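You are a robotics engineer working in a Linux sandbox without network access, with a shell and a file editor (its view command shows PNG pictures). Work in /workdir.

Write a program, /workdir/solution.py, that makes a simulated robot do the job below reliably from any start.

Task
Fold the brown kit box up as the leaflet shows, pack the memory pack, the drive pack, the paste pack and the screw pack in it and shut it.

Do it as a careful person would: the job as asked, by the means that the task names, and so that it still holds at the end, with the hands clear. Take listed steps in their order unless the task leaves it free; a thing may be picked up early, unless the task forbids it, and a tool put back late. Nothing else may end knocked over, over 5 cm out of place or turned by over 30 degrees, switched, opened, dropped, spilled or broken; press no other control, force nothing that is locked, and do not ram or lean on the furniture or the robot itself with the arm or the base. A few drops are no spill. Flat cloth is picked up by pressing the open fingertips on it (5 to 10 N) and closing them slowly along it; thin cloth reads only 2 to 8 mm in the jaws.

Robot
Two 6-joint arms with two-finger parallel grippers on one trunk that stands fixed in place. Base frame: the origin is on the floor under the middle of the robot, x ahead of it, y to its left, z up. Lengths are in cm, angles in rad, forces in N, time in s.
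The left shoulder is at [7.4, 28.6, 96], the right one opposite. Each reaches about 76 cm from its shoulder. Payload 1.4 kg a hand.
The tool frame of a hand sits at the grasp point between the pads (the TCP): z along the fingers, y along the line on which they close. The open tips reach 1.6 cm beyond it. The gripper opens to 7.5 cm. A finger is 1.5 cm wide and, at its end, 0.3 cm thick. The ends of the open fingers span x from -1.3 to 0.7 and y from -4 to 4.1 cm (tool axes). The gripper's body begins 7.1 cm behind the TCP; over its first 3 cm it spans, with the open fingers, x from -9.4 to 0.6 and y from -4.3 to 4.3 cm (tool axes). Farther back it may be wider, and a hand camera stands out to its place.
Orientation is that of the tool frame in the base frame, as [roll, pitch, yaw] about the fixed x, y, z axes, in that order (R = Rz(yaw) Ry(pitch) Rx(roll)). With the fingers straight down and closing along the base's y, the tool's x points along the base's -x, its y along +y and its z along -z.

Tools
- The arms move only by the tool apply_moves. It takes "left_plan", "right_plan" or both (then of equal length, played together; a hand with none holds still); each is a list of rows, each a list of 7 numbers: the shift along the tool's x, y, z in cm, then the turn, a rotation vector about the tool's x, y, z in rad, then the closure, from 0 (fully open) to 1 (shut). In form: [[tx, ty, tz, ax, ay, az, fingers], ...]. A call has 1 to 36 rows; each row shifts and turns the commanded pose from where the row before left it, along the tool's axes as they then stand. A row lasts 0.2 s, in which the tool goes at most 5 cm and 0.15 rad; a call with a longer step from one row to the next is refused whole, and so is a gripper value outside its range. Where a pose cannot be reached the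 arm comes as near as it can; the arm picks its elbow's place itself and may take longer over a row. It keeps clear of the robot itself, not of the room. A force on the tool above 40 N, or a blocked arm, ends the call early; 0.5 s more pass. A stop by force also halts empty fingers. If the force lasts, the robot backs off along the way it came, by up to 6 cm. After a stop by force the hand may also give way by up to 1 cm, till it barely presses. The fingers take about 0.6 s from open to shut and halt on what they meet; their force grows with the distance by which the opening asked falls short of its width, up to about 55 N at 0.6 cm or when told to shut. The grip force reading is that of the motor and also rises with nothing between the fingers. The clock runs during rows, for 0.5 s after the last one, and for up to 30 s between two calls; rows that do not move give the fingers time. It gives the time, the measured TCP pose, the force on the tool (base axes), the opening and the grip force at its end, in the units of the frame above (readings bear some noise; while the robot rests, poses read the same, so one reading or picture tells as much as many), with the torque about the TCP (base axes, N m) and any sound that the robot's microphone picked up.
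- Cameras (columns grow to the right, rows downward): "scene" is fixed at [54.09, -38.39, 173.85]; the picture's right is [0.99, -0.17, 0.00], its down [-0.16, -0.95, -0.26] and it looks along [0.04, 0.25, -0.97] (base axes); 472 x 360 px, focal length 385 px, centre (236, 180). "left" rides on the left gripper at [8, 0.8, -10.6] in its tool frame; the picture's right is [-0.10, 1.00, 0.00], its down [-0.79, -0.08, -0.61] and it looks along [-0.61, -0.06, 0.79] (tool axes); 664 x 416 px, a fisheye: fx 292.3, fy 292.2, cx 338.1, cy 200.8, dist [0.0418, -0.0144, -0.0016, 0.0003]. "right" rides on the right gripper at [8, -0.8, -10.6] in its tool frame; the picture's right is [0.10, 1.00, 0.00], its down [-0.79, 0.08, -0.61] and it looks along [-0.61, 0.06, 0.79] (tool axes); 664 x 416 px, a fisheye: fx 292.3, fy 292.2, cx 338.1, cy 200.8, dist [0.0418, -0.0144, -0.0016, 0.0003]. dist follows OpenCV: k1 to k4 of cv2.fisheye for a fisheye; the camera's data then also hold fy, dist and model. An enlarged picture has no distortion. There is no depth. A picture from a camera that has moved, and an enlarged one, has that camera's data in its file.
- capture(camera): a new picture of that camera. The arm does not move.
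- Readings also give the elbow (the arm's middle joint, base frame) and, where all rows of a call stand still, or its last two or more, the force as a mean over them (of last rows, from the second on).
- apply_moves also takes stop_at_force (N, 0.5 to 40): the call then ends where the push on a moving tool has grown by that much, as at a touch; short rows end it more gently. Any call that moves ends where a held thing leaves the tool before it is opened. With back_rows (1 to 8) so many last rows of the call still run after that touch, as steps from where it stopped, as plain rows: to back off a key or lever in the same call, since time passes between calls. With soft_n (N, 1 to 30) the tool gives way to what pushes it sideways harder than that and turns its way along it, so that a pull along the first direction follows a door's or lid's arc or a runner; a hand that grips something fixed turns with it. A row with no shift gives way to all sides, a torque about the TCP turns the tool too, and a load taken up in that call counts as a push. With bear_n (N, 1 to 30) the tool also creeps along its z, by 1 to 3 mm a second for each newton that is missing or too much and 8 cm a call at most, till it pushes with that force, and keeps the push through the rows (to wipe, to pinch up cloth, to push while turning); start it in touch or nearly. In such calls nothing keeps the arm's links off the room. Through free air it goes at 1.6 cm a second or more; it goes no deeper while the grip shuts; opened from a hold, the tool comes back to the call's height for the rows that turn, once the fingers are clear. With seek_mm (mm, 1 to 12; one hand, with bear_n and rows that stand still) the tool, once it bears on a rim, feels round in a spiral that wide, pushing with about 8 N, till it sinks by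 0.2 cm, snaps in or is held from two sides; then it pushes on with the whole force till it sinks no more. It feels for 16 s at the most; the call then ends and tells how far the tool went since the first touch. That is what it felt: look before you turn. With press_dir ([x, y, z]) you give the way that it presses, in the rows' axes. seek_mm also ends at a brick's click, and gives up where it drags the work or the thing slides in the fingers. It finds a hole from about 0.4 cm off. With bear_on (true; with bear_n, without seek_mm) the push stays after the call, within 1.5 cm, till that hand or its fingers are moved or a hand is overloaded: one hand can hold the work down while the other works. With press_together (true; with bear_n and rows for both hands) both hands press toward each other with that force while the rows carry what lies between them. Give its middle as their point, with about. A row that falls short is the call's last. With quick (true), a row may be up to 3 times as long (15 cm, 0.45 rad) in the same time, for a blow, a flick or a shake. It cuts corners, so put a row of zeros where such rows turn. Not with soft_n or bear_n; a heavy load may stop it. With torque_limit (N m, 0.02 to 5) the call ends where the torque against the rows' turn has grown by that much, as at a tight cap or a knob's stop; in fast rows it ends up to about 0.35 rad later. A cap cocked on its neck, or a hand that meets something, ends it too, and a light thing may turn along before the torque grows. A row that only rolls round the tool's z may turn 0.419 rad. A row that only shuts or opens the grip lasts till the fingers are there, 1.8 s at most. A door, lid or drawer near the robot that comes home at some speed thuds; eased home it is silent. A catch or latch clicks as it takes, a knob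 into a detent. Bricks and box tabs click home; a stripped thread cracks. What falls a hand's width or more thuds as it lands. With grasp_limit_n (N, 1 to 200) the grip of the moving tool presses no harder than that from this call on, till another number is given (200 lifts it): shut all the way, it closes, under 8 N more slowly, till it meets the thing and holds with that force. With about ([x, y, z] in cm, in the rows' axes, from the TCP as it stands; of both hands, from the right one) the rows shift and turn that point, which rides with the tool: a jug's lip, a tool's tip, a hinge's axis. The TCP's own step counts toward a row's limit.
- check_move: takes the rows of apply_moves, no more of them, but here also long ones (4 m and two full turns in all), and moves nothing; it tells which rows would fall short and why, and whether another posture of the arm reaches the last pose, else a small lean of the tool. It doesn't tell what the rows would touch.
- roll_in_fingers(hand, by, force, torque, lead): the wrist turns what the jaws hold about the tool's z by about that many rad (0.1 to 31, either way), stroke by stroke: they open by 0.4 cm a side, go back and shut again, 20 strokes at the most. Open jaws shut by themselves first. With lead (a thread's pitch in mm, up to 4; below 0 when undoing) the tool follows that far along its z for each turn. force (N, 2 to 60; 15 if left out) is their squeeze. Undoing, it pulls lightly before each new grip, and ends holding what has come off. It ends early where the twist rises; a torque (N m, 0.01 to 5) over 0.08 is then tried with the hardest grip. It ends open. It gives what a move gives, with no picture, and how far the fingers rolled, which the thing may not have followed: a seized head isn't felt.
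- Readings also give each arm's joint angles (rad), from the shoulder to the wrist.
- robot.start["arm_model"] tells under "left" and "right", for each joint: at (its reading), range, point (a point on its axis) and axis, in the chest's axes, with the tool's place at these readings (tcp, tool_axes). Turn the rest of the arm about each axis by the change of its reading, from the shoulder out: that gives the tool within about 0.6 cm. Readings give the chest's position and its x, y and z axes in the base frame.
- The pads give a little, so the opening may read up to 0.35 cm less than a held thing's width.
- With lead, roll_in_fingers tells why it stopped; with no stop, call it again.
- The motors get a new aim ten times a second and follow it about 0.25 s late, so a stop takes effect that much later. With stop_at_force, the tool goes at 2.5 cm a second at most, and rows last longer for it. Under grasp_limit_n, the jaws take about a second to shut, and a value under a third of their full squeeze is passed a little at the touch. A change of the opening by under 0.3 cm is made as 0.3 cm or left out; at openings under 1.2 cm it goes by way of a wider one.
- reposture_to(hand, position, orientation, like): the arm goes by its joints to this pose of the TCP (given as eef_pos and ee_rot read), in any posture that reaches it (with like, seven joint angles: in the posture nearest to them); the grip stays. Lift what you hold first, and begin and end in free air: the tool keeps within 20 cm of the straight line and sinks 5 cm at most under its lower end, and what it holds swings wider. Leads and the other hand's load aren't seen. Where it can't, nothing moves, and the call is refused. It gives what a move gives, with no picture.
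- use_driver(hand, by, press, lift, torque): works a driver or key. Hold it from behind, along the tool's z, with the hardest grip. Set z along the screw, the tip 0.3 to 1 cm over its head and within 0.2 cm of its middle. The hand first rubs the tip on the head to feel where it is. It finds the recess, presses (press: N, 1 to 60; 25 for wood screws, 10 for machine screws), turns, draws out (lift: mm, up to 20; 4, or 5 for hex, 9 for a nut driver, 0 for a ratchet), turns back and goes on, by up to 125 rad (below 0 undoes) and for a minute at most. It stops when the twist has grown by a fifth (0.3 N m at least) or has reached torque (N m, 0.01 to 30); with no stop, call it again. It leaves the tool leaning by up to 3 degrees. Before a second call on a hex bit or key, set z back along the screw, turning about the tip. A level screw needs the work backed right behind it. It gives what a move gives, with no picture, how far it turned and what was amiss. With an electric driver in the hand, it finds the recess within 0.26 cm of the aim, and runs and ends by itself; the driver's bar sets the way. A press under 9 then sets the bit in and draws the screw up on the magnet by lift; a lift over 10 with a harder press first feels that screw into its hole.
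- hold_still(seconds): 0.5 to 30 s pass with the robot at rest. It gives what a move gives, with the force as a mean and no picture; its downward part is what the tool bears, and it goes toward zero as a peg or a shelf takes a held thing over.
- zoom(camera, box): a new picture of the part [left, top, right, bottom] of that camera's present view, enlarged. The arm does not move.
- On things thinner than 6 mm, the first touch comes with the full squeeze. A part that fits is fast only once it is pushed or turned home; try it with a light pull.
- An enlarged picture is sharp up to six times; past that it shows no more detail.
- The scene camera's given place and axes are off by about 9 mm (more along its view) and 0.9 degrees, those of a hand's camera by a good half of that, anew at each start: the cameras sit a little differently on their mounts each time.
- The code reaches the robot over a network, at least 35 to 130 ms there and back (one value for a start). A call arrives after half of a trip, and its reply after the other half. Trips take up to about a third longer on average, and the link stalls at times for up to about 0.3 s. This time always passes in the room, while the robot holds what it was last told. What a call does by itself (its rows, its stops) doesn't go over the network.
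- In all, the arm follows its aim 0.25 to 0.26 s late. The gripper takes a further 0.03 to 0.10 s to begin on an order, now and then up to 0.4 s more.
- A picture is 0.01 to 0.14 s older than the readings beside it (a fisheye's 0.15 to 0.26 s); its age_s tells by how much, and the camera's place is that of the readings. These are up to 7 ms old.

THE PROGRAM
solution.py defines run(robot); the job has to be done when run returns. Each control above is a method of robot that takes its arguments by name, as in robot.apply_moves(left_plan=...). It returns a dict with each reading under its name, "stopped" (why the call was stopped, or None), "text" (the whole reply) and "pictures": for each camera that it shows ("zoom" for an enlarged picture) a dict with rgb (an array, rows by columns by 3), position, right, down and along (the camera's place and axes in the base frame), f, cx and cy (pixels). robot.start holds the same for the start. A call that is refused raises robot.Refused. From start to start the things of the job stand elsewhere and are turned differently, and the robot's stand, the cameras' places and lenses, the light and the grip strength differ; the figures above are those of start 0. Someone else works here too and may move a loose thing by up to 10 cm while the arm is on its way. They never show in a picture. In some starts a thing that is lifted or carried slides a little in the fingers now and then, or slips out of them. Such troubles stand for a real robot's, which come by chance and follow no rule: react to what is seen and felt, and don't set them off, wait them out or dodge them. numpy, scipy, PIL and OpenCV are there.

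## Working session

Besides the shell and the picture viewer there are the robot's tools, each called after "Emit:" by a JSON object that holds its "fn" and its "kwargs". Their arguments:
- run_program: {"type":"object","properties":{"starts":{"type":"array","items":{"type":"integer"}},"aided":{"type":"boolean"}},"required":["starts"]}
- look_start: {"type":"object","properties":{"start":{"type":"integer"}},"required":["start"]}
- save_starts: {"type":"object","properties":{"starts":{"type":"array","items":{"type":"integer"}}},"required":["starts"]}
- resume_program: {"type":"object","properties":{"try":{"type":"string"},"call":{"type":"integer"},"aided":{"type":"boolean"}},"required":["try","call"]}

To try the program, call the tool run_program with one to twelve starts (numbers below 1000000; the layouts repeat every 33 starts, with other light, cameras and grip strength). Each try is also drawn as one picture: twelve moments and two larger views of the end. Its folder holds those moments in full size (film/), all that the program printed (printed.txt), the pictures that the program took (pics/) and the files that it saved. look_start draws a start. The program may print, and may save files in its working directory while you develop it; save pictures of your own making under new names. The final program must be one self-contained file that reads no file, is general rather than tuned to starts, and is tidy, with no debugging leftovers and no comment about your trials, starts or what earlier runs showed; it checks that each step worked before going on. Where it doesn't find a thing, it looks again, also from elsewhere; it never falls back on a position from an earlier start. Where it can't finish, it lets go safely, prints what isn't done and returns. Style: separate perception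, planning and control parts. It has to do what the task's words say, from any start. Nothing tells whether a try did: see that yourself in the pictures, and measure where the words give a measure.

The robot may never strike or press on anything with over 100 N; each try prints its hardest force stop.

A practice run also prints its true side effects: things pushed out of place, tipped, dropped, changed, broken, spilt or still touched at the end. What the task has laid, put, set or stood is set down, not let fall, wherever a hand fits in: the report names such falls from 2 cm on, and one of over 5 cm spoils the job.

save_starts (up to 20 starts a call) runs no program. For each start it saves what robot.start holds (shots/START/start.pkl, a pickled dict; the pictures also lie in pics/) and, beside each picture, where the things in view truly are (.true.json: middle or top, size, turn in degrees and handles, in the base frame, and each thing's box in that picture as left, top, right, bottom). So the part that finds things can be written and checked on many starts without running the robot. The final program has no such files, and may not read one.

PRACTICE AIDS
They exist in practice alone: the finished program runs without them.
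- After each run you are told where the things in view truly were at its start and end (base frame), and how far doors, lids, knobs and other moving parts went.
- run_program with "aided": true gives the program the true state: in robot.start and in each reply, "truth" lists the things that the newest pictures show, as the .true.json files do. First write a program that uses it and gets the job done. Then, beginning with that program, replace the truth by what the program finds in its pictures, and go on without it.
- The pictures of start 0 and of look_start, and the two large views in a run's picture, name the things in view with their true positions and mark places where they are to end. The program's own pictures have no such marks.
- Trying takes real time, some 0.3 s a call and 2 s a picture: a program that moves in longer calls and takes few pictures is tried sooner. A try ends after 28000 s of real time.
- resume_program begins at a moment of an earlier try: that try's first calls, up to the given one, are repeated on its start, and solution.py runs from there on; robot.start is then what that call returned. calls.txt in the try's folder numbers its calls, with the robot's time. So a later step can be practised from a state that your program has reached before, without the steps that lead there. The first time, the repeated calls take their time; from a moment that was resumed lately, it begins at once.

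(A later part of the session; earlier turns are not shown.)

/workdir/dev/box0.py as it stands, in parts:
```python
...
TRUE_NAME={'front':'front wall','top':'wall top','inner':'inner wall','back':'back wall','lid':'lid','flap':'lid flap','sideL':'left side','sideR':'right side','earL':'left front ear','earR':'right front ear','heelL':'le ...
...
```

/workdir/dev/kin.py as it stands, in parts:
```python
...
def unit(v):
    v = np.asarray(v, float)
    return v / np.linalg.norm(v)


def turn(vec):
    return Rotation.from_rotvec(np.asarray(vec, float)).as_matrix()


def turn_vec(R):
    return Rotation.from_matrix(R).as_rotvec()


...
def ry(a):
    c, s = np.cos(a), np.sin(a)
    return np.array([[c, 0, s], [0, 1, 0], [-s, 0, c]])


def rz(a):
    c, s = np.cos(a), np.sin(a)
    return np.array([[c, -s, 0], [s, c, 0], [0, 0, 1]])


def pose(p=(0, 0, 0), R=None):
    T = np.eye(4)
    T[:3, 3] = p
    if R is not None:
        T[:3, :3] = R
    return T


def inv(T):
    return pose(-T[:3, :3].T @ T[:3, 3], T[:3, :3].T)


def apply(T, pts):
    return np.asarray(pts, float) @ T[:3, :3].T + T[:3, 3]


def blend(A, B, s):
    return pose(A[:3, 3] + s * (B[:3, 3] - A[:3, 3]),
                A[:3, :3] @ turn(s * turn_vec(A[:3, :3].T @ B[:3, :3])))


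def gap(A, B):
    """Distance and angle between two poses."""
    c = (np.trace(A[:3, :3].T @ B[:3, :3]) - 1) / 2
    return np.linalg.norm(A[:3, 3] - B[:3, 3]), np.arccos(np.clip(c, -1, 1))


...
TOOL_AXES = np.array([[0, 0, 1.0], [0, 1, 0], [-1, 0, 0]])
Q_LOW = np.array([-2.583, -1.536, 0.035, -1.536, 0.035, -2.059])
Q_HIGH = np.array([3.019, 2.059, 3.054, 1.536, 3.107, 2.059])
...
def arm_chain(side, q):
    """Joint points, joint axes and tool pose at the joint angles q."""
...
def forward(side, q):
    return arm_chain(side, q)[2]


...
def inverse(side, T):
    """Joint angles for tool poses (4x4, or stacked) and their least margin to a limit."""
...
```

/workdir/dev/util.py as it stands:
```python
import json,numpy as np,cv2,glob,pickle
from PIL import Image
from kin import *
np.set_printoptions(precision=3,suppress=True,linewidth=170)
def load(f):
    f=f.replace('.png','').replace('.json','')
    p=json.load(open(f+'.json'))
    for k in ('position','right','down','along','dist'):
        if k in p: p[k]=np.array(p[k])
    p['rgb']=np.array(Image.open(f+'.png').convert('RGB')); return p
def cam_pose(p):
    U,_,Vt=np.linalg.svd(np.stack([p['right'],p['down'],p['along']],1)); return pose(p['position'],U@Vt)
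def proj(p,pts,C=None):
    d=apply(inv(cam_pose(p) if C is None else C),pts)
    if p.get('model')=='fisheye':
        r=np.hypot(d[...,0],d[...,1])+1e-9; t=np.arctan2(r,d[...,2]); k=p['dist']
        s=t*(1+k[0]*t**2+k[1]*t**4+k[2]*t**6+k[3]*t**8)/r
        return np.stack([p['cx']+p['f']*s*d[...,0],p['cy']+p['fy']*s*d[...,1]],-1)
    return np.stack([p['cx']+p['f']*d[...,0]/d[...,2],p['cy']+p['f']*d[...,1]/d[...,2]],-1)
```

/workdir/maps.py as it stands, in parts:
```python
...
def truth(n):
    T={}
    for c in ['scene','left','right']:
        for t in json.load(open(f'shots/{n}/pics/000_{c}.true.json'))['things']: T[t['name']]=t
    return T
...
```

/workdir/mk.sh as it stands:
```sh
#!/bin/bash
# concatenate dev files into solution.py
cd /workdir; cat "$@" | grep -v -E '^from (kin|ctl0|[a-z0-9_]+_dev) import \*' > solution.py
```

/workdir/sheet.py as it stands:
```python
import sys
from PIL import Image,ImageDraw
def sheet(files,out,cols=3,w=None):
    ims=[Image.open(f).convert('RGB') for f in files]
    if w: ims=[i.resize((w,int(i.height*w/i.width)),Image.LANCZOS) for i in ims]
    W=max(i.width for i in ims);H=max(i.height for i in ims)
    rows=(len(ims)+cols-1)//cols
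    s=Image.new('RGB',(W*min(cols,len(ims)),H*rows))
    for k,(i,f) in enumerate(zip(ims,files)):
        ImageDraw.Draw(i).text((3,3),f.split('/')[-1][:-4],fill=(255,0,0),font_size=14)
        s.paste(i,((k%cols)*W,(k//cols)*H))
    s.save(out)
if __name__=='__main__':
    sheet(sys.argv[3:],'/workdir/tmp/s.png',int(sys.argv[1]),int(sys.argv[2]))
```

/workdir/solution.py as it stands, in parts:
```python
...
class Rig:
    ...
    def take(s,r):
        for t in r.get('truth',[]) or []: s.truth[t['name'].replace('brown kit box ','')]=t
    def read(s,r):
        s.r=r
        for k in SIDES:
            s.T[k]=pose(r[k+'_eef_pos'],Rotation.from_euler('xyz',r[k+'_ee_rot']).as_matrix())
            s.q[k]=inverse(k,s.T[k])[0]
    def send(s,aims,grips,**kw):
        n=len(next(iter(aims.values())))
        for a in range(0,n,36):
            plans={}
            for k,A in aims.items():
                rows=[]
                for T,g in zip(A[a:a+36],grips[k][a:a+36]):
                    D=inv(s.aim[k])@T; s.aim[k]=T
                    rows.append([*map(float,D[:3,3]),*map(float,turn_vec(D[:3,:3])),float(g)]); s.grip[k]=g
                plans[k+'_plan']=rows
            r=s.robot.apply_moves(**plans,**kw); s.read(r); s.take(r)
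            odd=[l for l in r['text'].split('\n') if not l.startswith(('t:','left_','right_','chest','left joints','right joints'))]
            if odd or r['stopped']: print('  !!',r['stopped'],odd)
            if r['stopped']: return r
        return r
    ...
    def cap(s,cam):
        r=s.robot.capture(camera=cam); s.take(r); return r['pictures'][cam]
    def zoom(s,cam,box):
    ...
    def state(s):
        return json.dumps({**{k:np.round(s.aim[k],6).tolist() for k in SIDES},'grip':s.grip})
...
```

View /workdir/tmp/s.png

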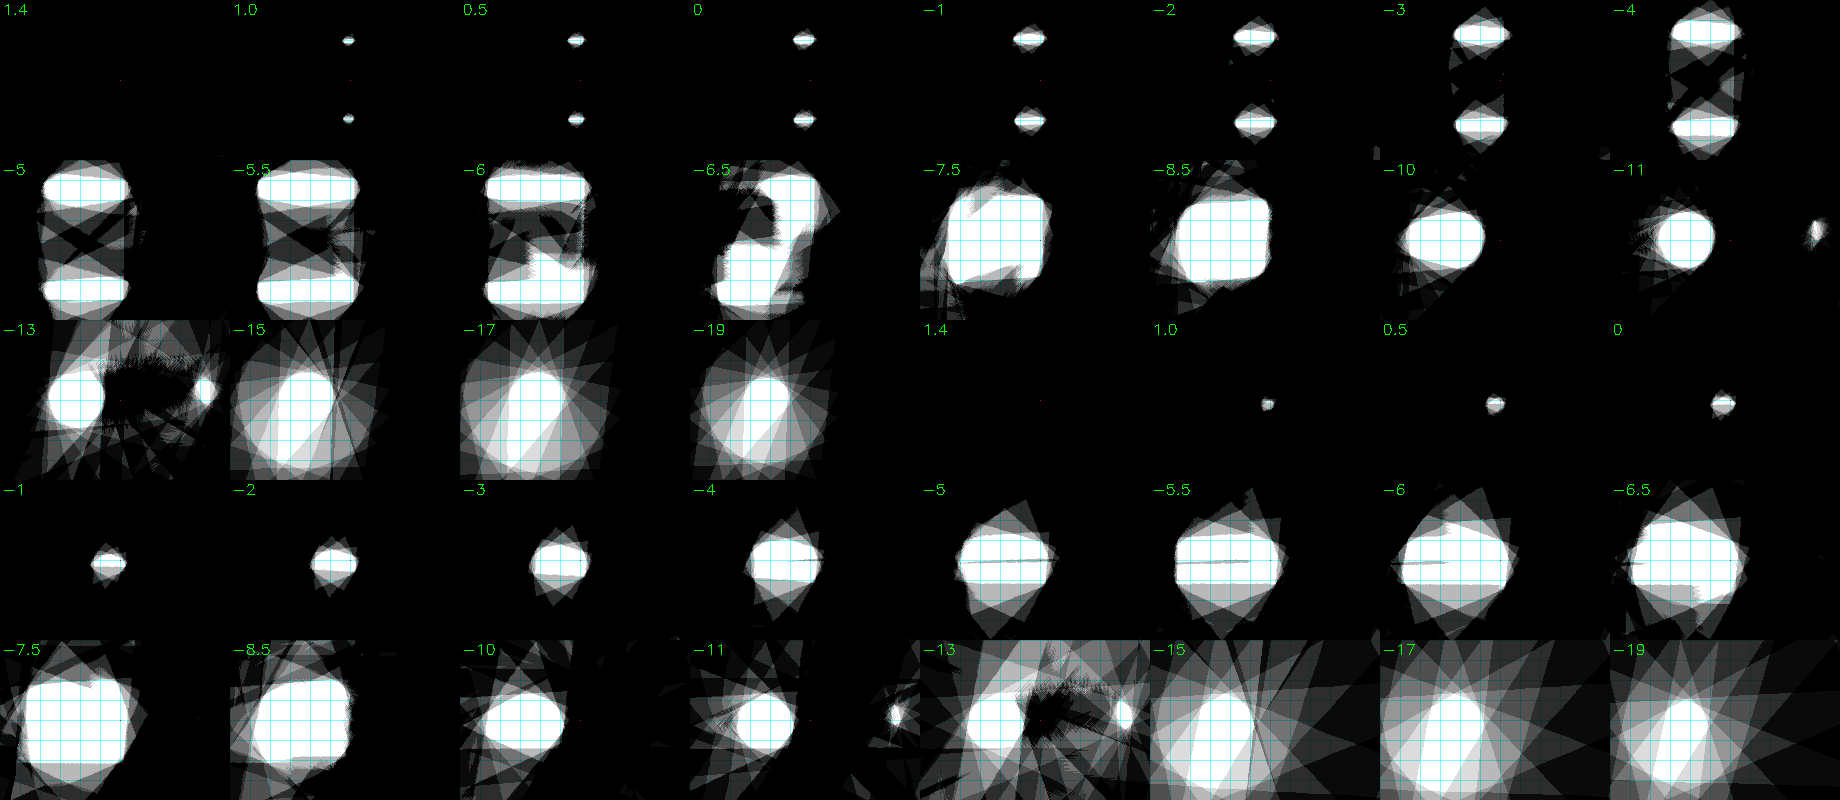

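```bash
cd /workdir
cat > dev/ctl1.py <<'E'
from kin import *
import json
SIDES=("left","right")
FRICTION=np.array([0.005,0.016,0.011,0.008,0.006,0.007])
SAG=np.array([0,.001,.0015,.0045,.002,0]); PLAY=np.array([.003,.001,0,0,.001,0])
np.set_printoptions(precision=2,suppress=True,linewidth=170)
def aim_tool(z,x):
    z=unit(z); x=unit(np.asarray(x,float)-np.dot(x,z)*z)
    return np.stack([x,np.cross(z,x),z],1)
def grav(side,q):
    P,A,T=arm_chain(side,q)
    ms=[(1,1.4,(P[1]+P[2])/2),(2,1.0,(P[2]+P[3])/2),(3,0.47,(P[3]+P[4])/2),(4,0.4,P[4]+T[:3,2]*2),(5,0.7,P[4]+T[:3,2]*8+T[:3,0]*.3)]
    return np.array([sum(A[j]@np.cross(c-P[j],[0,0,-9.81*m])/100 for l,m,c in ms if l>=j) for j in range(6)])
class Rig:
    def __init__(s,robot,cal,state=None):
        s.robot=robot; s.cal={k:np.array(v) for k,v in cal.items()}; s.T={};s.q={};s.truth={}
        s.lead={k:np.zeros(6) for k in SIDES}; s.read(robot.start)
        s.aim={k:forward(k,s.q[k]) for k in SIDES}
        s.goal={k:s.T[k].copy() for k in SIDES}
        s.grip={k:0.0 for k in SIDES}
        if state is not None:
            for k in SIDES:
                s.aim[k]=np.array(state['aim'][k]); s.goal[k]=np.array(state['goal'][k]); s.grip[k]=state['grip'][k]; s.lead[k]=np.array(state['lead'][k])
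        s.take(robot.start); s.sc=robot.start['pictures'].get('scene'); s.states={}
    def dq(s,k,q): return s.cal[k][:6]+SAG*grav(k,q)
    def to_q(s,k,T):
        q,m=inverse(k,pose(-s.cal[k][6:9])@T); q=q-s.dq(k,q)
        return q,min(m,(q-Q_LOW).min(),(Q_HIGH-q).min())
    def to_T(s,k,q): return pose(s.cal[k][6:9])@forward(k,q+s.dq(k,q))
    def take(s,r):
        for t in r.get('truth',[]) or []: s.truth[t['name'].replace('brown kit box ','')]=dict(t,t=r.get('t',s.r.get('t')))
    def read(s,r):
        s.r=r
        for k in SIDES:
            s.q[k]=inverse(k,pose(r[k+'_eef_pos'],Rotation.from_euler('xyz',r[k+'_ee_rot']).as_matrix()))[0]
            s.T[k]=s.to_T(k,s.q[k]-PLAY*s.lead[k].clip(-FRICTION,FRICTION)/FRICTION)
    def send(s,aims,grips,**kw):
        n=len(next(iter(aims.values())))
        for a in range(0,n,36):
            plans={}
            for k,A in aims.items():
                rows=[]
                for T,g in zip(A[a:a+36],grips[k][a:a+36]):
                    D=inv(s.aim[k])@T; s.aim[k]=T
                    rows.append([*map(float,D[:3,3]),*map(float,turn_vec(D[:3,:3])),float(g)]); s.grip[k]=g
                plans[k+'_plan']=rows
            r=s.robot.apply_moves(**plans,**kw); s.read(r); s.take(r)
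            odd=[l for l in r['text'].split('\n') if not l.startswith(('t:','left_','right_','chest','left joints','right joints'))]
            if odd or r['stopped']: print('  !!',r['stopped'],odd)
            if r['stopped']: break
        s.states[str(r['t'])]={n:{k:np.round(getattr(s,n)[k],7).tolist() for k in SIDES} for n in ('aim','goal','grip','lead')}
        json.dump(s.states,open('states.json','w'))
        return r
    def follow(s,paths,step=2.0,astep=0.08,grip=None,joint=False,**kw):
        n=len(next(iter(paths.values()))); Q={k:[] for k in paths}; last=dict(s.goal); G={k:[] for k in paths}
        for i in range(n):
            m=1
            for k in paths:
                d,a=gap(last[k],paths[k][i]); m=max(m,int(np.ceil(max(d/step,a/astep)*(1.4 if joint else 1))))
            for k in paths:
                q0,(q1,mg)=s.to_q(k,last[k])[0],s.to_q(k,paths[k][i])
                if mg<0.0: print('  margin',k,i,mg,q1)
                for j in range(1,m+1):
                    Q[k].append(q0+(q1-q0)*j/m if joint else s.to_q(k,blend(last[k],paths[k][i],j/m))[0])
                last[k]=paths[k][i]
        aims={}
        for k in paths:
            prev=s.to_q(k,s.goal[k])[0]; aims[k]=[]
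            for q in Q[k]:
                s.lead[k]=np.clip(s.lead[k]+6*(q-prev),-FRICTION,FRICTION); prev=q
                aims[k].append(forward(k,np.clip(q+s.lead[k]*(1+PLAY/FRICTION),Q_LOW+.003,Q_HIGH-.003)))
            s.goal[k]=paths[k][-1]
            G[k]=[(grip or {}).get(k,s.grip[k])]*len(aims[k])
        return s.send(aims,G,**kw)
    def go(s,k,T,grip=None,**kw):
        return s.follow({k:T if isinstance(T,list) else [T]},grip=None if grip is None else {k:grip},**kw)
    def settle(s,k,n=3,tol=0.12):
        want=s.to_q(k,s.goal[k])[0]
        for i in range(n):
            e=want-s.q[k]+PLAY*s.lead[k].clip(-FRICTION,FRICTION)/FRICTION
            if gap(s.T[k],s.goal[k])[0]<tol: break
            big=np.abs(e)>0.002
            s.lead[k]=np.where(big,np.where(np.sign(e)==np.sign(s.lead[k]),s.lead[k]+e,np.sign(e)*FRICTION*0.8),s.lead[k]*0.7)
            s.send({k:[forward(k,want+s.lead[k]*(1+PLAY/FRICTION))]},{k:[s.grip[k]]})
        return gap(s.T[k],s.goal[k])
    def fingers(s,k,g,**kw):
        return s.send({k:[s.aim[k]]},{k:[g]},**kw)
    def wait(s,t=.5):
        r=s.robot.hold_still(seconds=t); s.read(r); s.take(r); return r
    def cap(s,cam):
        r=s.robot.capture(camera=cam); s.take(r); return r['pictures'][cam]
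    def zoom(s,cam,box):
        r=s.robot.zoom(camera=cam,box=[float(b) for b in box]); s.take(r); return r['pictures']['zoom']
    def scene_at(s,p,half):
        if s.sc is None: s.sc=s.cap('scene')
        c=s.sc
        d=np.asarray(p)-c['position'];z=d@c['along'];u=c['cx']+c['f']*(d@c['right'])/z;v=c['cy']+c['f']*(d@c['down'])/z;h=half*c['f']/z
        return s.zoom('scene',[max(0,u-h*1.3),max(0,v-h),min(472,u+h*1.3),min(360,v+h)])
    def box(s):
        b=s.truth['brown kit box']; return pose([*b['centre'][:2],74],rz(np.radians(b['yaw'])))
    def ang(s,all=False):
        b=s.truth['brown kit box']
        return str(b['centre'])+f" y{b['yaw']} t{b['tilt']} "+' '.join(f"{k}={s.truth[n]['now']:.0f}"+('' if s.truth[n]['t']==s.r['t'] else '?') for k,n in TRUE_NAME.items() if n in s.truth and (all or abs(s.truth[n]['now'])>.4))
def tool(p,pitch,head,roll,at=(0,0,1.6)):
    """box frame; fingers point `pitch` deg below the horizontal toward heading `head`; roll 0: camera side behind/below"""
    R=rz(np.radians(head))@ry(np.radians(pitch))@TOOL_AXES@rz(np.radians(roll))
    return pose(np.asarray(p,float)-R@np.asarray(at,float),R)
E
cat > dev/mkcal.py <<'E'
from util import *
from ctl1 import grav,SAG,PLAY
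from scipy.optimize import least_squares
out={}
for n in (0,9,20):
  out[n]={}
  for side in ('left','right'):
    D=pickle.load(open(f'tmp/007_start{n}.pkl','rb'))
    L=[l for l in D if l['side']==side and l['n']>60 and l['rms']<.5]
    Q=np.array([inverse(side,np.array(l['T']))[0] for l in L]); G=np.array([grav(side,q) for q in Q])
    lead=np.array([inverse(side,np.array(l['aim']))[0] for l in L])-Q
    def res(x):
        r=[]
        for l,q,g,ld in zip(L,Q,G,lead):
            C=pose(x[6:9])@forward(side,q+x[:6]+SAG*g-PLAY*np.sign(ld))@l['M']@pose(x[9:12],turn(x[12:15]))
            E=inv(l['C'])@C; e=np.r_[E[:3,3],turn_vec(E[:3,:3])]
            tip=apply(inv(l['M']),[0,0,1.6])
            r.append(np.r_[l['C'][:3,:3]@(apply(E,tip)-tip),e[3:]*20])
        return np.r_[np.ravel(r)/.1,x[:6]/.04,x[6:9],x[9:12]/.4,x[12:15]/.008]
    x=least_squares(res,np.zeros(15),loss='soft_l1',f_scale=2).x
    out[n][side]=np.round(x,4).tolist(); print(n,side,x,res(x)[:-15].std())
open('dev/cal.py','w').write('CAL='+repr(out)+'\n')
E
python3 dev/mkcal.py
sed -i "s/(kin|ctl0|/(kin|ctl0|ctl1|box0|cal|/" mk.sh
cat > dev/e4.py <<'E'
def run(robot):
    g=Rig(robot,CAL[0]); B=g.box()
    def rep(tag,k,at=(0,0,1.6)): print(tag,g.r['t'],'tip',apply(inv(B)@g.T[k],at),'want',apply(inv(B)@g.goal[k],at),'F',B[:3,:3].T@g.r[k+'_ft_force'],g.ang())
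    Rh=lambda z:B@tool([1,-1,z],62,90,0)
    at=(0,3.9,1.6)
    Lh=lambda u,z,p=50:B@tool([u,0,z],p,0,-90,at)
    print(Lh(-15,0)[:3,1],g.to_q('left',Lh(-15,0)),g.to_q('right',Rh(0)))
    g.follow({'left':[Lh(-17,8)],'right':[Rh(8)]},joint=True,grip={'right':1})
    g.go('right',Rh(1.5)); g.settle('right'); rep('above','right')
    for z in (.8,.3,-.2,-.7,-1.2,-1.7): g.go('right',Rh(z),step=.5); rep('press','right')
    g.go('left',Lh(-15.5,1.5)); g.settle('left'); rep('above','left',at)
    for z in (.7,.2,-.3,-.6): g.go('left',Lh(-15.5,z),step=.5); rep('down','left',at)
    g.cap('left')
    for u in (-14.5,-13.5,-12.5): g.go('left',Lh(u,-.5),step=.3); rep('slide','left',at)
    g.cap('left')
    for u,z in ((-12.5,0),(-12.5,.5),(-12.5,1),(-12.5,1.5)): g.go('left',Lh(u,z),step=.3); rep('lift','left',at)
    g.cap('left');g.scene_at(B[:3,3],18)
    for a in (30,50,70,90,110):
        P=lambda a,r=3.5:Lh(-9.15-r*np.cos(np.radians(a))-.3*np.sin(np.radians(a)),r*np.sin(np.radians(a)))
        g.go('left',P(a),step=.5); rep(f'fold {a}','left',at); g.cap('left')
        g.go('left',P(20),step=.7); rep(' release','left',at); g.wait(3); rep(' wait','left',at)
    g.wait(20); rep(' wait','left',at)
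    g.scene_at(B[:3,3],18)
E
./mk.sh dev/kin.py dev/box0.py dev/cal.py dev/ctl1.py dev/e4.py; python3 - <<'E'
exec(open('/workdir/solution.py').read())
B=pose([39.6,8,74],rz(np.radians(-42)))
for r in (90,-90):
    T=B@tool([-15,0,0],50,0,r,(0,3.9,1.6)); print(T[:3,1],inverse('left',T))
print(inverse('right',B@tool([1,-1,0],62,90,0)))
E
```

```text
0 left [ 0.01 -0.01  0.    0.06 -0.   -0.02  1.77  0.31 -0.44 -0.21  0.03 -0.02 -0.    0.    0.  ] 0.8442736841112263
0 right [-0.02 -0.01  0.01  0.01 -0.01  0.02 -0.04  0.27 -0.12 -0.46  0.23 -0.35  0.    0.    0.  ] 0.8560451741384358
9 left [ 0.   -0.02  0.01 -0.02  0.02 -0.01  0.01 -0.35  0.04  0.14  0.4   0.12 -0.01 -0.   -0.  ] 0.6658200098666059
9 right [ 0.01 -0.01  0.    0.03  0.03  0.06  1.13 -0.23 -0.2  -0.1  -0.09 -0.74  0.   -0.01 -0.  ] 0.4168957069485667
20 left [ 0.01 -0.02  0.02  0.06  0.05  0.05  1.94 -0.6  -0.43 -0.09  0.19 -0.08 -0.    0.    0.  ] 0.6434433419473243
20 right [ 0.01 -0.01 -0.    0.04  0.05  0.02  0.46  0.38 -0.31 -0.87  0.1   0.89 -0.   -0.    0.  ] 0.5393771710849982
[ 0.57 -0.51  0.64] (array([ 0.56,  1.27,  3.16, -1.97,  1.46, -1.7 ]), np.float64(-0.4363943924949605))
[-0.57  0.51 -0.64] (array([ 0.15,  0.3 ,  2.88, -0.65,  1.21,  1.1 ]), np.float64(0.17489547248966364))
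(array([ 0.83,  0.83,  1.63,  0.2 ,  1.57, -0.01]), np.float64(1.2318486357230565))
```

Emit:
{"fn": "run_program", "kwargs": {"starts": [0], "aided": true}}

```text
start 0: the program ran to its end; ended at 86 s after 52 calls; force stops 0; side effects: kit box is still touched; picture: runs/009_start0/film.png
truly, at the start (base frame, cm): brown kit box middle [39.6, 8.0, 74.1], turned -42.0 degrees; memory pack middle [65.2, -14.8, 75.2], turned 29.0 degrees; brown kit box inside top [39.7, 8.1, 74.3], turned -42.0 degrees; drive pack middle [61.8, -8.6, 75.2], turned 29.0 degrees; paste pack middle [68.7, -20.9, 75.3], turned 29.0 degrees; screw pack middle [71.9, -26.7, 75.3], turned 29.0 degrees; brown kit box left front ear middle [25.2, 9.1, 74.1], turned to -0.0 degrees (shut 90.0, open 0.0); brown kit box front wall middle [33.9, 1.5, 74.1], turned to -0.0 degrees (shut 90.0, open 0.0); brown kit box wall top middle [32.1, -0.5, 74.1], turned to -0.0 degrees (shut 90.0, open 0.0); brown kit box inner wall middle [30.3, -2.5, 74.1], turned to -0.0 degrees (shut 90.0, open 0.0); brown kit box left side middle [30.9, 15.6, 74.1], turned to 0.0 degrees (shut 90.0, open 0.0); brown kit box left back ear middle [36.6, 22.0, 74.1], turned to 0.0 degrees (shut 90.0, open 0.0); brown kit box right front ear middle [42.5, -6.2, 74.1], turned to -0.0 degrees (shut 90.0, open 0.0); brown kit box back wall middle [45.3, 14.4, 74.1], turned to -0.0 degrees (shut 90.0, open 0.0); brown kit box right side middle [48.3, 0.3, 74.1], turned to 0.0 degrees (shut 90.0, open 0.0); brown kit box left lid wing middle [43.0, 27.6, 74.1], turned to 0.0 degrees (shut 90.0, open 0.0)
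truly, at the end (base frame, cm): brown kit box middle [40.0, 8.5, 74.1], turned -41.0 degrees; memory pack middle [65.2, -14.8, 75.2], turned 29.0 degrees; brown kit box inside top [40.2, 8.6, 74.3], turned -41.0 degrees; drive pack middle [61.8, -8.6, 75.2], turned 29.0 degrees; paste pack middle [68.7, -20.9, 75.3], turned 29.0 degrees; screw pack middle [71.9, -26.7, 75.3], turned 29.0 degrees; brown kit box left side middle [31.4, 16.1, 74.2], turned to 0.0 degrees (shut 90.0, open 0.0); brown kit box front wall middle [34.4, 2.1, 74.2], turned to 0.0 degrees (shut 90.0, open 0.0); brown kit box wall top middle [32.6, 0.0, 74.2], turned to -0.0 degrees (shut 90.0, open 0.0); brown kit box left front ear middle [25.6, 9.6, 74.2], turned to 0.0 degrees (shut 90.0, open 0.0); brown kit box back wall middle [45.7, 14.9, 74.1], turned to 0.0 degrees (shut 90.0, open 0.0); brown kit box right side middle [48.7, 0.8, 74.2], turned to 0.0 degrees (shut 90.0, open 0.0); brown kit box left back ear middle [37.0, 22.5, 74.2], turned to 0.0 degrees (shut 90.0, open 0.0); brown kit box inner wall middle [30.8, -2.0, 74.2], turned to -0.0 degrees (shut 90.0, open 0.0); brown kit box right front ear middle [42.9, -5.7, 74.2], turned to -0.0 degrees (shut 90.0, open 0.0); brown kit box right back ear middle [54.3, 7.2, 74.2], turned to 0.0 degrees (shut 90.0, open 0.0)
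truly, parts that move: brown kit box left front ear turns from 90 (shut) to 0 (open) degrees: -0 at the start, -0 to -0 on the way, 0 at the end; brown kit box front wall turns from 90 (shut) to 0 (open) degrees: -0 at the start, -0 to -0 on the way, 0 at the end; brown kit box wall top turns from 90 (shut) to 0 (open) degrees: -0 at the start, -0 to -0 on the way, -0 at the end; brown kit box inner wall turns from 90 (shut) to 0 (open) degrees: -0 at the start, -0 to -0 on the way, -0 at the end; brown kit box left side turns from 90 (shut) to 0 (open) degrees: 0 at the start, 0 to 0 on the way, 0 at the end; brown kit box left back ear turns from 90 (shut) to 0 (open) degrees: 0 at the start, 0 to 0 on the way, 0 at the end; brown kit box right front ear turns from 90 (shut) to 0 (open) degrees: -0 at the start, -0 to -0 on the way, -0 at the end; brown kit box back wall turns from 90 (shut) to 0 (open) degrees: -0 at the start, -0 to -0 on the way, 0 at the end
-1.35  1.35 -0.8 ] [39.9, 8.3, 74.1] y-41.0 t0 
slide 26.0 tip [-12.69  -0.29   0.79] want [-12.5   0.   -0.5] F [-2.62  0.07 -1.4 ] [39.9, 8.3, 74.1] y-41.0 t0 
lift 27.2 tip [-12.23  -0.01   1.65] want [-12.5   0.   -0. ] F [ 0.22  0.2  -3.  ] [39.9, 8.3, 74.1] y-41.0 t0 
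lift 28.2 tip [-12.25  -0.05   2.26] want [-12.5   0.    0.5] F [ 0.17  0.56 -2.7 ] [39.9, 8.3, 74.1] y-41.0 t0 
lift 29.2 tip [-12.16   0.1    2.73] want [-12.5   0.    1. ] F [ 0.66  0.46 -1.5 ] [39.9, 8.3, 74.1] y-41.0 t0 
lift 30.2 tip [-12.23   0.11   3.17] want [-12.5   0.    1.5] F [ 1.09 -0.91 -3.2 ] [39.9, 8.3, 74.1] y-41.0 t0 
fold 30 31.2 tip [-12.03   0.15   3.49] want [-12.33   0.     1.75] F [-0.16 -0.42 -2.7 ] [39.9, 8.3, 74.1] y-41.0 t0 
 release 32.3 tip [-12.92  -0.02   2.45] want [-12.54   0.     1.2 ] F [-1.6  -2.11  3.1 ] [39.9, 8.3, 74.1] y-41.0 t0 
 wait 36.0 tip [-12.97  -0.01   2.43] want [-12.54   0.     1.2 ] F [ 0.1  -0.71  2.  ] [39.9, 8.3, 74.1] y-41.0 t0 
fold 50 37.4 tip [-11.4    0.07   4.3 ] want [-11.63   0.     2.68] F [-0.53  0.74 -3.4 ] [39.9, 8.4, 74.1] y-41.0 t0 
 release 38.7 tip [-12.91  -0.09   2.46] want [-12.54   0.     1.2 ] F [ 1.49 -1.35  2.4 ] [39.9, 8.4, 74.1] y-41.0 t0 
 wait 42.3 tip [-12.94  -0.09   2.45] want [-12.54   0.     1.2 ] F [-0.36 -1.54  2.6 ] [40.0, 8.4, 74.1] y-41.0 t0 
fold 70 44.1 tip [-10.43   0.07   4.91] want [-10.63   0.     3.29] F [-0.3  -0.27 -2.7 ] [40.0, 8.4, 74.1] y-41.0 t0 
 release 45.8 tip [-12.94  -0.07   2.43] want [-12.54   0.     1.2 ] F [ 1.32 -0.56  2.8 ] [40.0, 8.4, 74.1] y-41.0 t0 
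 wait 49.4 tip [-12.96  -0.08   2.42] want [-12.54   0.     1.2 ] F [-0.1  -0.63  2.1 ] [40.0, 8.4, 74.1] y-41.0 t0 
fold 90 51.6 tip [-9.19  0.15  5.24] want [-9.45  0.    3.5 ] F [-0.96  0.62 -2.6 ] [40.0, 8.4, 74.1] y-41.0 t0 
 release 53.6 tip [-12.89  -0.15   2.32] want [-12.54   0.     1.2 ] F [ 1.17 -2.04  4.  ] [40.0, 8.4, 74.1] y-41.0 t0 
 wait 57.2 tip [-12.92  -0.17   2.32] want [-12.54   0.     1.2 ] F [ 0.28 -0.01  2.5 ] [40.0, 8.4, 74.1] y-41.0 t0 
fold 110 59.8 tip [-8.31  0.16  4.95] want [-8.23  0.    3.29] F [-3.32  0.1  -0.9 ] [40.0, 8.4, 74.1] y-41.0 t0 
 release 62.0 tip [-13.02  -0.12   2.27] want [-12.54   0.     1.2 ] F [ 0.67 -0.74  3.1 ] [40.0, 8.4, 74.1] y-41.0 t0 
 wait 65.6 tip [-13.05  -0.12   2.26] want [-12.54   0.     1.2 ] F [ 0.06 -0.22  2.3 ] [40.0, 8.4, 74.1] y-41.0 t0 
 wait 86.2 tip [-13.12  -0.15   2.22] want [-12.54   0.     1.2 ] F [-0.36 -0.05  1.9 ] [40.0, 8.5, 74.1] y-41.0 t0
```

```bash
cd /workdir; head -c 3500 runs/009_start0/printed.txt; python3 sheet.py 4 480 $(ls runs/009_start0/pics/*.png | grep -v 000_)
```

```text
[-0.57  0.51 -0.64] (array([ 0.18,  0.24,  2.94, -0.73,  1.23,  1.15]), np.float64(0.10569369244071858)) (array([ 0.84,  0.82,  1.63,  0.19,  1.57, -0.03]), np.float64(1.2365737296085642))
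above 9.2 tip [ 1.06 -1.1   1.34] want [ 1.  -1.   1.5] F [ 0.53  0.61 -1.3 ] [39.6, 8.0, 74.1] y-42.0 t0 
press 10.2 tip [ 0.87 -1.24  0.49] want [ 1.  -1.   0.8] F [-0.05 -3.68  2.5 ] [39.6, 8.0, 74.1] y-42.0 t0 
press 10.9 tip [ 0.87 -1.24  0.48] want [ 1.  -1.   0.3] F [ 1.03 -3.38  4.4 ] [39.6, 8.0, 74.1] y-42.0 t0 
press 11.8 tip [ 0.87 -1.18  0.47] want [ 1.  -1.  -0.2] F [ 0.34 -1.58  3.6 ] [39.6, 8.0, 74.2] y-41.0 t0 
press 12.6 tip [ 0.85 -0.9   0.41] want [ 1.  -1.  -0.7] F [ 0.21 -4.12  6.7 ] [39.7, 8.1, 74.1] y-41.0 t0 
press 13.4 tip [ 0.84 -0.75  0.35] want [ 1.  -1.  -1.2] F [ 0.23 -9.22  8.8 ] [39.8, 8.2, 74.1] y-41.0 t0 
press 14.2 tip [ 0.84 -0.59  0.36] want [ 1.  -1.  -1.7] F [ 0.39 -7.46 11.1 ] [39.9, 8.3, 74.1] y-41.0 t0 
above 18.0 tip [-15.46  -0.23   1.51] want [-15.5   0.    1.5] F [-0.74  0.68 -5.9 ] [39.9, 8.3, 74.1] y-41.0 t0 
down 19.0 tip [-15.69  -0.39   0.74] want [-15.5   0.    0.7] F [-0.51 -0.19  3.3 ] [39.9, 8.3, 74.1] y-41.0 t0 
  !! None ["left hand out of reach, approached as far as the arm can: row 1 (row 1: the arm would meet the robot's body; short by 0.5 cm and 0.0 rad)"]
down 19.9 tip [-15.7   -0.39   0.74] want [-15.5   0.    0.2] F [0.03 0.56 2.6 ] [39.9, 8.3, 74.1] y-41.0 t0 
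  !! None ["left hand out of reach, approached as far as the arm can: row 1 (row 1: the arm would meet the robot's body; short by 0.5 cm and 0.0 rad)"]
down 20.7 tip [-15.7   -0.4    0.74] want [-15.5   0.   -0.3] F [0.43 0.12 2.  ] [39.9, 8.3, 74.1] y-41.0 t0 
  !! None ["left hand out of reach, approached as far as the arm can: row 1 (row 1: the arm would meet the robot's body; short by 0.4 cm and 0.0 rad)"]
down 21.5 tip [-15.7   -0.4    0.73] want [-15.5   0.   -0.6] F [-0.26  0.44  1.7 ] [39.9, 8.3, 74.1] y-41.0 t0 
slide 23.2 tip [-14.44  -0.15   0.88] want [-14.5   0.   -0.5] F [-2.87 -0.7   1.3 ] [39.9, 8.3, 74.1] y-41.0 t0 
slide 24.6 tip [-13.53  -0.15   0.87] want [-13.5   0.   -0.5] F [-1.35  1.35 -0.8 ] [39.9, 8.3, 74.1] y-41.0 t0 
slide 26.0 tip [-12.69  -0.29   0.79] want [-12.5   0.   -0.5] F [-2.62  0.07 -1.4 ] [39.9, 8.3, 74.1] y-41.0 t0 
lift 27.2 tip [-12.23  -0.01   1.65] want [-12.5   0.   -0. ] F [ 0.22  0.2  -3.  ] [39.9, 8.3, 74.1] y-41.0 t0 
lift 28.2 tip [-12.25  -0.05   2.26] want [-12.5   0.    0.5] F [ 0.17  0.56 -2.7 ] [39.9, 8.3, 74.1] y-41.0 t0 
lift 29.2 tip [-12.16   0.1    2.73] want [-12.5   0.    1. ] F [ 0.66  0.46 -1.5 ] [39.9, 8.3, 74.1] y-41.0 t0 
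lift 30.2 tip [-12.23   0.11   3.17] want [-12.5   0.    1.5] F [ 1.09 -0.91 -3.2 ] [39.9, 8.3, 74.1] y-41.0 t0 
fold 30 31.2 tip [-12.03   0.15   3.49] want [-12.33   0.     1.75] F [-0.16 -0.42 -2.7 ] [39.9, 8.3, 74.1] y-41.0 t0 
 release 32.3 tip [-12.92  -0.02   2.45] want [-12.54   0.     1.2 ] F [-1.6  -2.11  3.1 ] [39.9, 8.3, 74.1] y-41.0 t0 
 wait 36.0 tip [-12.97  -0.01   2.43] want [-12.54   0.     1.2 ] F [ 0.1  -0.71  2.  ] [39.9, 8.3, 74.1] y-41.0 t0 
fold 50 37.4 tip [-11.4    0.07   4.3 ] want [-11.63   0.     2.68] F [-0.53  0.74 -3.4 ] [39.9, 8.4, 74.1] y-41.0 t0 
 release 38.7 tip [-12.91  -0.09   2.46] want [-12.54   0.     1.2 ] F [ 1.49 -1.35  2.4 ] [39.9, 8.4, 74.1] y-41.0 t0 
 wait 42.3 tip [-12.94  -0.09   2.45] want [-12.54   0.     1.2 ] F [-0.36 -1.54  2.6 ] [40.0, 8.4, 74.1] y-41.0 t0 
fold 70 44.1 tip [-10.43   0.07   
```

View /workdir/tmp/s.png

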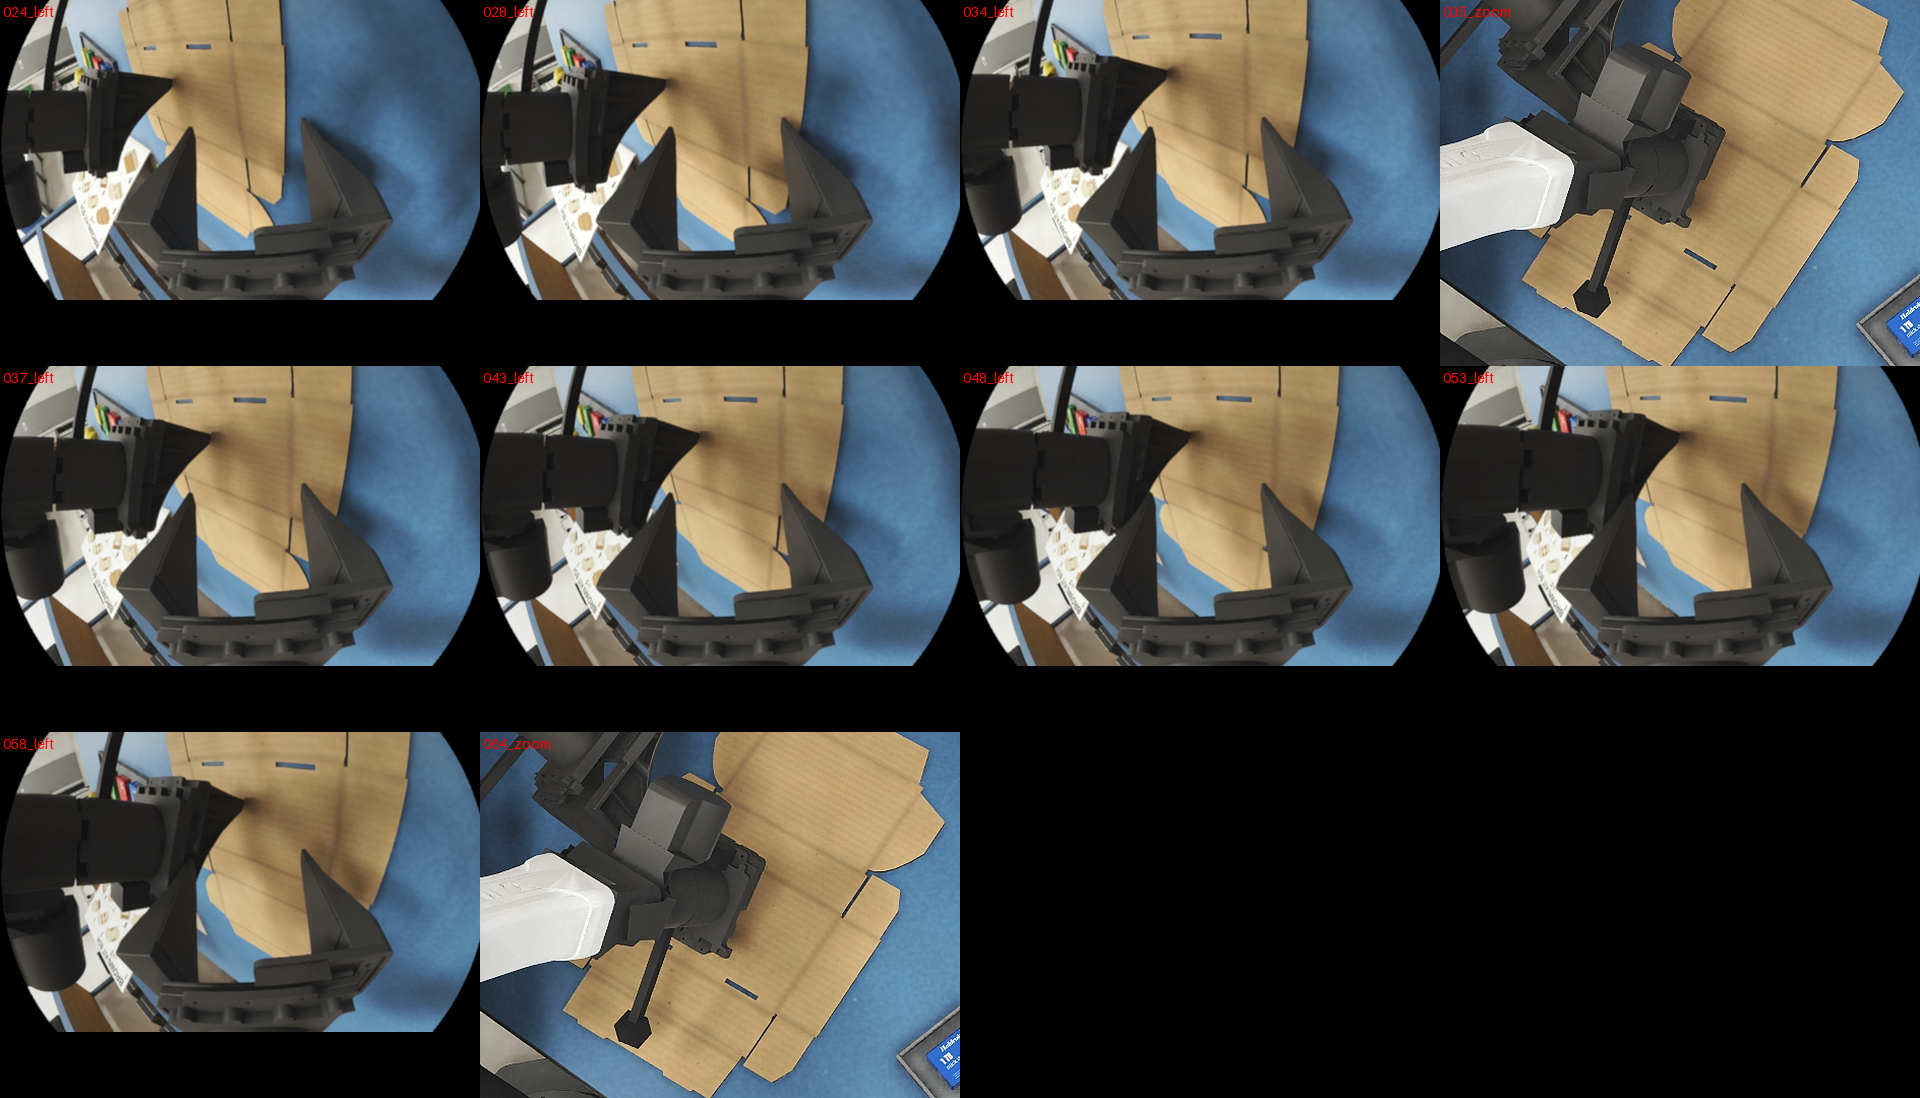

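```bash
cd /workdir; sed -i 's/CAL\[0\]/CAL[9]/; s/p=50/p=55/; s/for z in (.8,.3,-.2,-.7,-1.2,-1.7)/for z in (.3,-.5,-1.2)/; s/g.wait(20); rep/g.wait(10); rep/' dev/e4.py; cat >> dev/e4.py <<'E'
    print('.\n'*700)
E
./mk.sh dev/kin.py dev/box0.py dev/cal.py dev/ctl1.py dev/e4.py
```

```text
(no output)
```

Emit:
{"fn": "run_program", "kwargs": {"starts": [9], "aided": true}}

```text
start 9: the program ran to its end; ended at 71 s after 47 calls; force stops 1, the hardest at 43 N; side effects: kit box is still touched; picture: runs/010_start9/film.png
truly, at the start (base frame, cm): brown kit box middle [45.8, 12.2, 74.1], turned -29.0 degrees; memory pack middle [63.8, -6.5, 75.2], turned -46.0 degrees; brown kit box inside top [45.9, 12.3, 74.3], turned -29.0 degrees; drive pack middle [68.8, -1.6, 75.2], turned -46.0 degrees; paste pack middle [58.7, -11.3, 75.3], turned -46.0 degrees; screw pack middle [53.8, -15.9, 75.3], turned -46.0 degrees; brown kit box left front ear middle [31.5, 10.2, 74.1], turned to -0.0 degrees (shut 90.0, open 0.0); brown kit box left side middle [35.8, 17.8, 74.1], turned to 0.0 degrees (shut 90.0, open 0.0); brown kit box front wall middle [41.7, 4.7, 74.1], turned to -0.0 degrees (shut 90.0, open 0.0); brown kit box wall top middle [40.3, 2.3, 74.1], turned to -0.0 degrees (shut 90.0, open 0.0); brown kit box inner wall middle [39.0, -0.1, 74.1], turned to -0.0 degrees (shut 90.0, open 0.0); brown kit box left back ear middle [39.9, 25.2, 74.1], turned to 0.0 degrees (shut 90.0, open 0.0); brown kit box back wall middle [50.0, 19.7, 74.1], turned to -0.0 degrees (shut 90.0, open 0.0); brown kit box right front ear middle [51.7, -1.1, 74.1], turned to -0.0 degrees (shut 90.0, open 0.0); brown kit box left lid wing middle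 [45.0, 32.0, 74.1], turned to 0.0 degrees (shut 90.0, open 0.0); brown kit box right side middle [55.9, 6.5, 74.1], turned to 0.0 degrees (shut 90.0, open 0.0)
truly, at the end (base frame, cm): brown kit box middle [46.1, 12.4, 74.2], turned -29.0 degrees; memory pack middle [63.8, -6.5, 75.2], turned -46.0 degrees; brown kit box inside top [46.1, 12.5, 74.3], turned -29.0 degrees; drive pack middle [68.8, -1.6, 75.2], turned -46.0 degrees; paste pack middle [58.7, -11.3, 75.3], turned -46.0 degrees; screw pack middle [53.8, -15.9, 75.3], turned -46.0 degrees; brown kit box left side middle [36.0, 18.0, 74.2], turned to 0.0 degrees (shut 90.0, open 0.0); brown kit box front wall middle [41.9, 4.9, 74.2], turned to 0.0 degrees (shut 90.0, open 0.0); brown kit box wall top middle [40.5, 2.5, 74.2], turned to -0.0 degrees (shut 90.0, open 0.0); brown kit box left front ear middle [31.7, 10.4, 74.2], turned to -0.0 degrees (shut 90.0, open 0.0); brown kit box back wall middle [50.2, 19.9, 74.1], turned to -0.0 degrees (shut 90.0, open 0.0); brown kit box left back ear middle [40.1, 25.4, 74.2], turned to 0.0 degrees (shut 90.0, open 0.0); brown kit box right side middle [56.2, 6.7, 74.2], turned to 0.0 degrees (shut 90.0, open 0.0); brown kit box inner wall middle [39.2, 0.1, 74.2], turned to -0.0 degrees (shut 90.0, open 0.0); brown kit box right front ear middle [51.9, -0.9, 74.2], turned to 0.0 degrees (shut 90.0, open 0.0); brown kit box right back ear middle [60.3, 14.2, 74.2], turned to 0.0 degrees (shut 90.0, open 0.0)
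truly, parts that move: brown kit box left front ear turns from 90 (shut) to 0 (open) degrees: -0 at the start, -0 to -0 on the way, -0 at the end; brown kit box left side turns from 90 (shut) to 0 (open) degrees: 0 at the start, 0 to 0 on the way, 0 at the end; brown kit box front wall turns from 90 (shut) to 0 (open) degrees: -0 at the start, -0 to -0 on the way, 0 at the end; brown kit box wall top turns from 90 (shut) to 0 (open) degrees: -0 at the start, -0 to -0 on the way, -0 at the end; brown kit box inner wall turns from 90 (shut) to 0 (open) degrees: -0 at the start, -0 to -0 on the way, -0 at the end; brown kit box left back ear turns from 90 (shut) to 0 (open) degrees: 0 at the start, 0 to 0 on the way, 0 at the end; brown kit box back wall turns from 90 (shut) to 0 (open) degrees: -0 at the start, -0 to -0 on the way, -0 at the end; brown kit box right front ear turns from 90 (shut) to 0 (open) degrees: -0 at the start, -0 to -0 on the way, 0 at the end
.     1.2 ] F [ 0.43 -1.59  2.2 ] [46.1, 12.4, 74.2] y-29.0 t0 
  !! None ['stops so far: 1, the hardest at 43 N']
fold 90 46.1 tip [-11.56   0.04   4.5 ] want [-9.45  0.    3.5 ] F [ 0.22  1.04 -3.5 ] [46.1, 12.4, 74.2] y-29.0 t0 
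  !! None ['stops so far: 1, the hardest at 43 N']
 release 48.0 tip [-15.3   -0.19   1.61] want [-12.54   0.     1.2 ] F [ 1.47 -0.79  0.6 ] [46.1, 12.4, 74.2] y-29.0 t0 
 wait 51.6 tip [-15.3   -0.19   1.61] want [-12.54   0.     1.2 ] F [ 0.21 -0.8   1.6 ] [46.1, 12.4, 74.2] y-29.0 t0 
  !! None ['stops so far: 1, the hardest at 43 N']
fold 110 54.1 tip [-10.64  -0.02   3.82] want [-8.23  0.    3.29] F [-2.15 -0.05  0.6 ] [46.1, 12.4, 74.2] y-29.0 t0 
  !! None ['stops so far: 1, the hardest at 43 N']
 release 56.2 tip [-14.99  -0.13   1.97] want [-12.54   0.     1.2 ] F [ 2.36  0.28 -2.2 ] [46.1, 12.4, 74.2] y-29.0 t0 
 wait 59.9 tip [-15.01  -0.13   1.97] want [-12.54   0.     1.2 ] F [ 2.41  0.19 -1.5 ] [46.1, 12.4, 74.2] y-29.0 t0 
 wait 70.5 tip [-15.04  -0.11   1.97] want [-12.54   0.     1.2 ] F [ 1.6   1.23 -1.7 ] [46.1, 12.4, 74.2] y-29.0 t0 
.
.
.
.
.
.
.
.
.
.
.
.
.
.
.
.
.
.
.
.
.
.
.
.
.
.
.
.
.
.
.
.
.
.
.
.
.
.
.
.
.
.
.
.
.
.
.
.
.
.
.
.
.
.
.
.
.
.
.
.
.
.
.
.
.
.
.
.
.
.
.
.
.
.
.
.
.
.
.
.
.
.
.
.
.
.
.
.
.
.
.
.
.
.
.
.
.
.
.
.
.
.
.
.
.
.
.
.
.
.
.
.
.
.
.
.
.
.
.
.
.
.
.
.
.
.
.
.
.
.
.
.
.
.
.
.
.
.
.
.
.
.
.
.
.
.
.
.
.
.
.
.
.
.
.
.
.
.
.
.
.
.
.
.
.
.
.
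.
.
.
.
.
.
.
.
.
.
.
.
.
.
.
.
.
.
.
.
.
.
.
.
.
.
.
.
.
.
.
.
.
.
.
.
.
.
.
.
.
.
.
.
.
.
.
.
.
.
.
.
.
.
.
.
.
.
.
.
.
.
.
.
.
.
.
.
.
.
.
.
.
.
.
.
.
.
.
.
.
.
.
.
.
.
.
.
.
.
.
.
.
.
.
.
.
.
.
.
.
.
.
.
.
.
.
.
.
.
.
.
.
.
.
.
.
.
.
.
.
.
.
.
.
.
.
.
.
.
.
.
.
.
.
.
.
.
.
.
.
.
.
.
.
.
.
.
.
.
.
.
.
.
.
.
.
.
.
.
.
.
.
.
.
.
.
.
.
.
.
.
.
.
.
.
.
.
.
.
.
.
.
.
.
.
.
.
.
.
.
.
.
.
.
.
.
.
.
.
.
.
.
.
.
.
.
.
.
.
.
.
.
.
.
.
.
.
.
.
.
.
.
.
.
.
.
.
.
.
.
.
.
.
.
.
.
.
.
.
.
.
.
.
.
.
.
.
.
.
.
.
.
.
.
.
.
.
.
.
.
.
.
.
.
.
.
.
.
.
.
.
.
.
.
.
.
.
.
.
.
.
.
.
.
.
.
.
.
.
.
.
.
.
.
.
.
.
.
.
.
.
.
.
.
.
.
.
.
.
.
.
.
.
.
.
.
.
.
.
.
.
.
.
.
.
.
.
.
.
.
.
.
.
.
.
.
.
.
.
.
.
.
.
.
.
.
.
.
.
.
.
.
.
.
.
.
.
.
.
.
.
.
.
.
.
.
.
.
.
.
.
.
.
.
.
.
.
.
.
.
.
.
.
.
.
.
.
.
.
.
.
.
.
.
.
.
.
.
.
.
.
.
.
.
.
.
.
.
.
.
.
.
.
.
.
.
.
.
.
.
.
.
.
.
.
.
.
.
.
.
.
.
.
.
.
.
.
.
.
.
.
.
.
.
.
.
.
.
.
.
.
.
.
.
.
.
.
.
.
.
.
.
.
.
.
.
.
.
.
.
.
.
.
.
.
.
.
.
.
.
.
.
.
.
.
.
.
.
.
.
.
.
.
.
.
.
.
.
.
.
.
.
.
.
.
.
.
.
.
.
.
.
.
.
.
.
.
.
.
.
.
.
.
.
.
.
.
.
.
.
.
.
```

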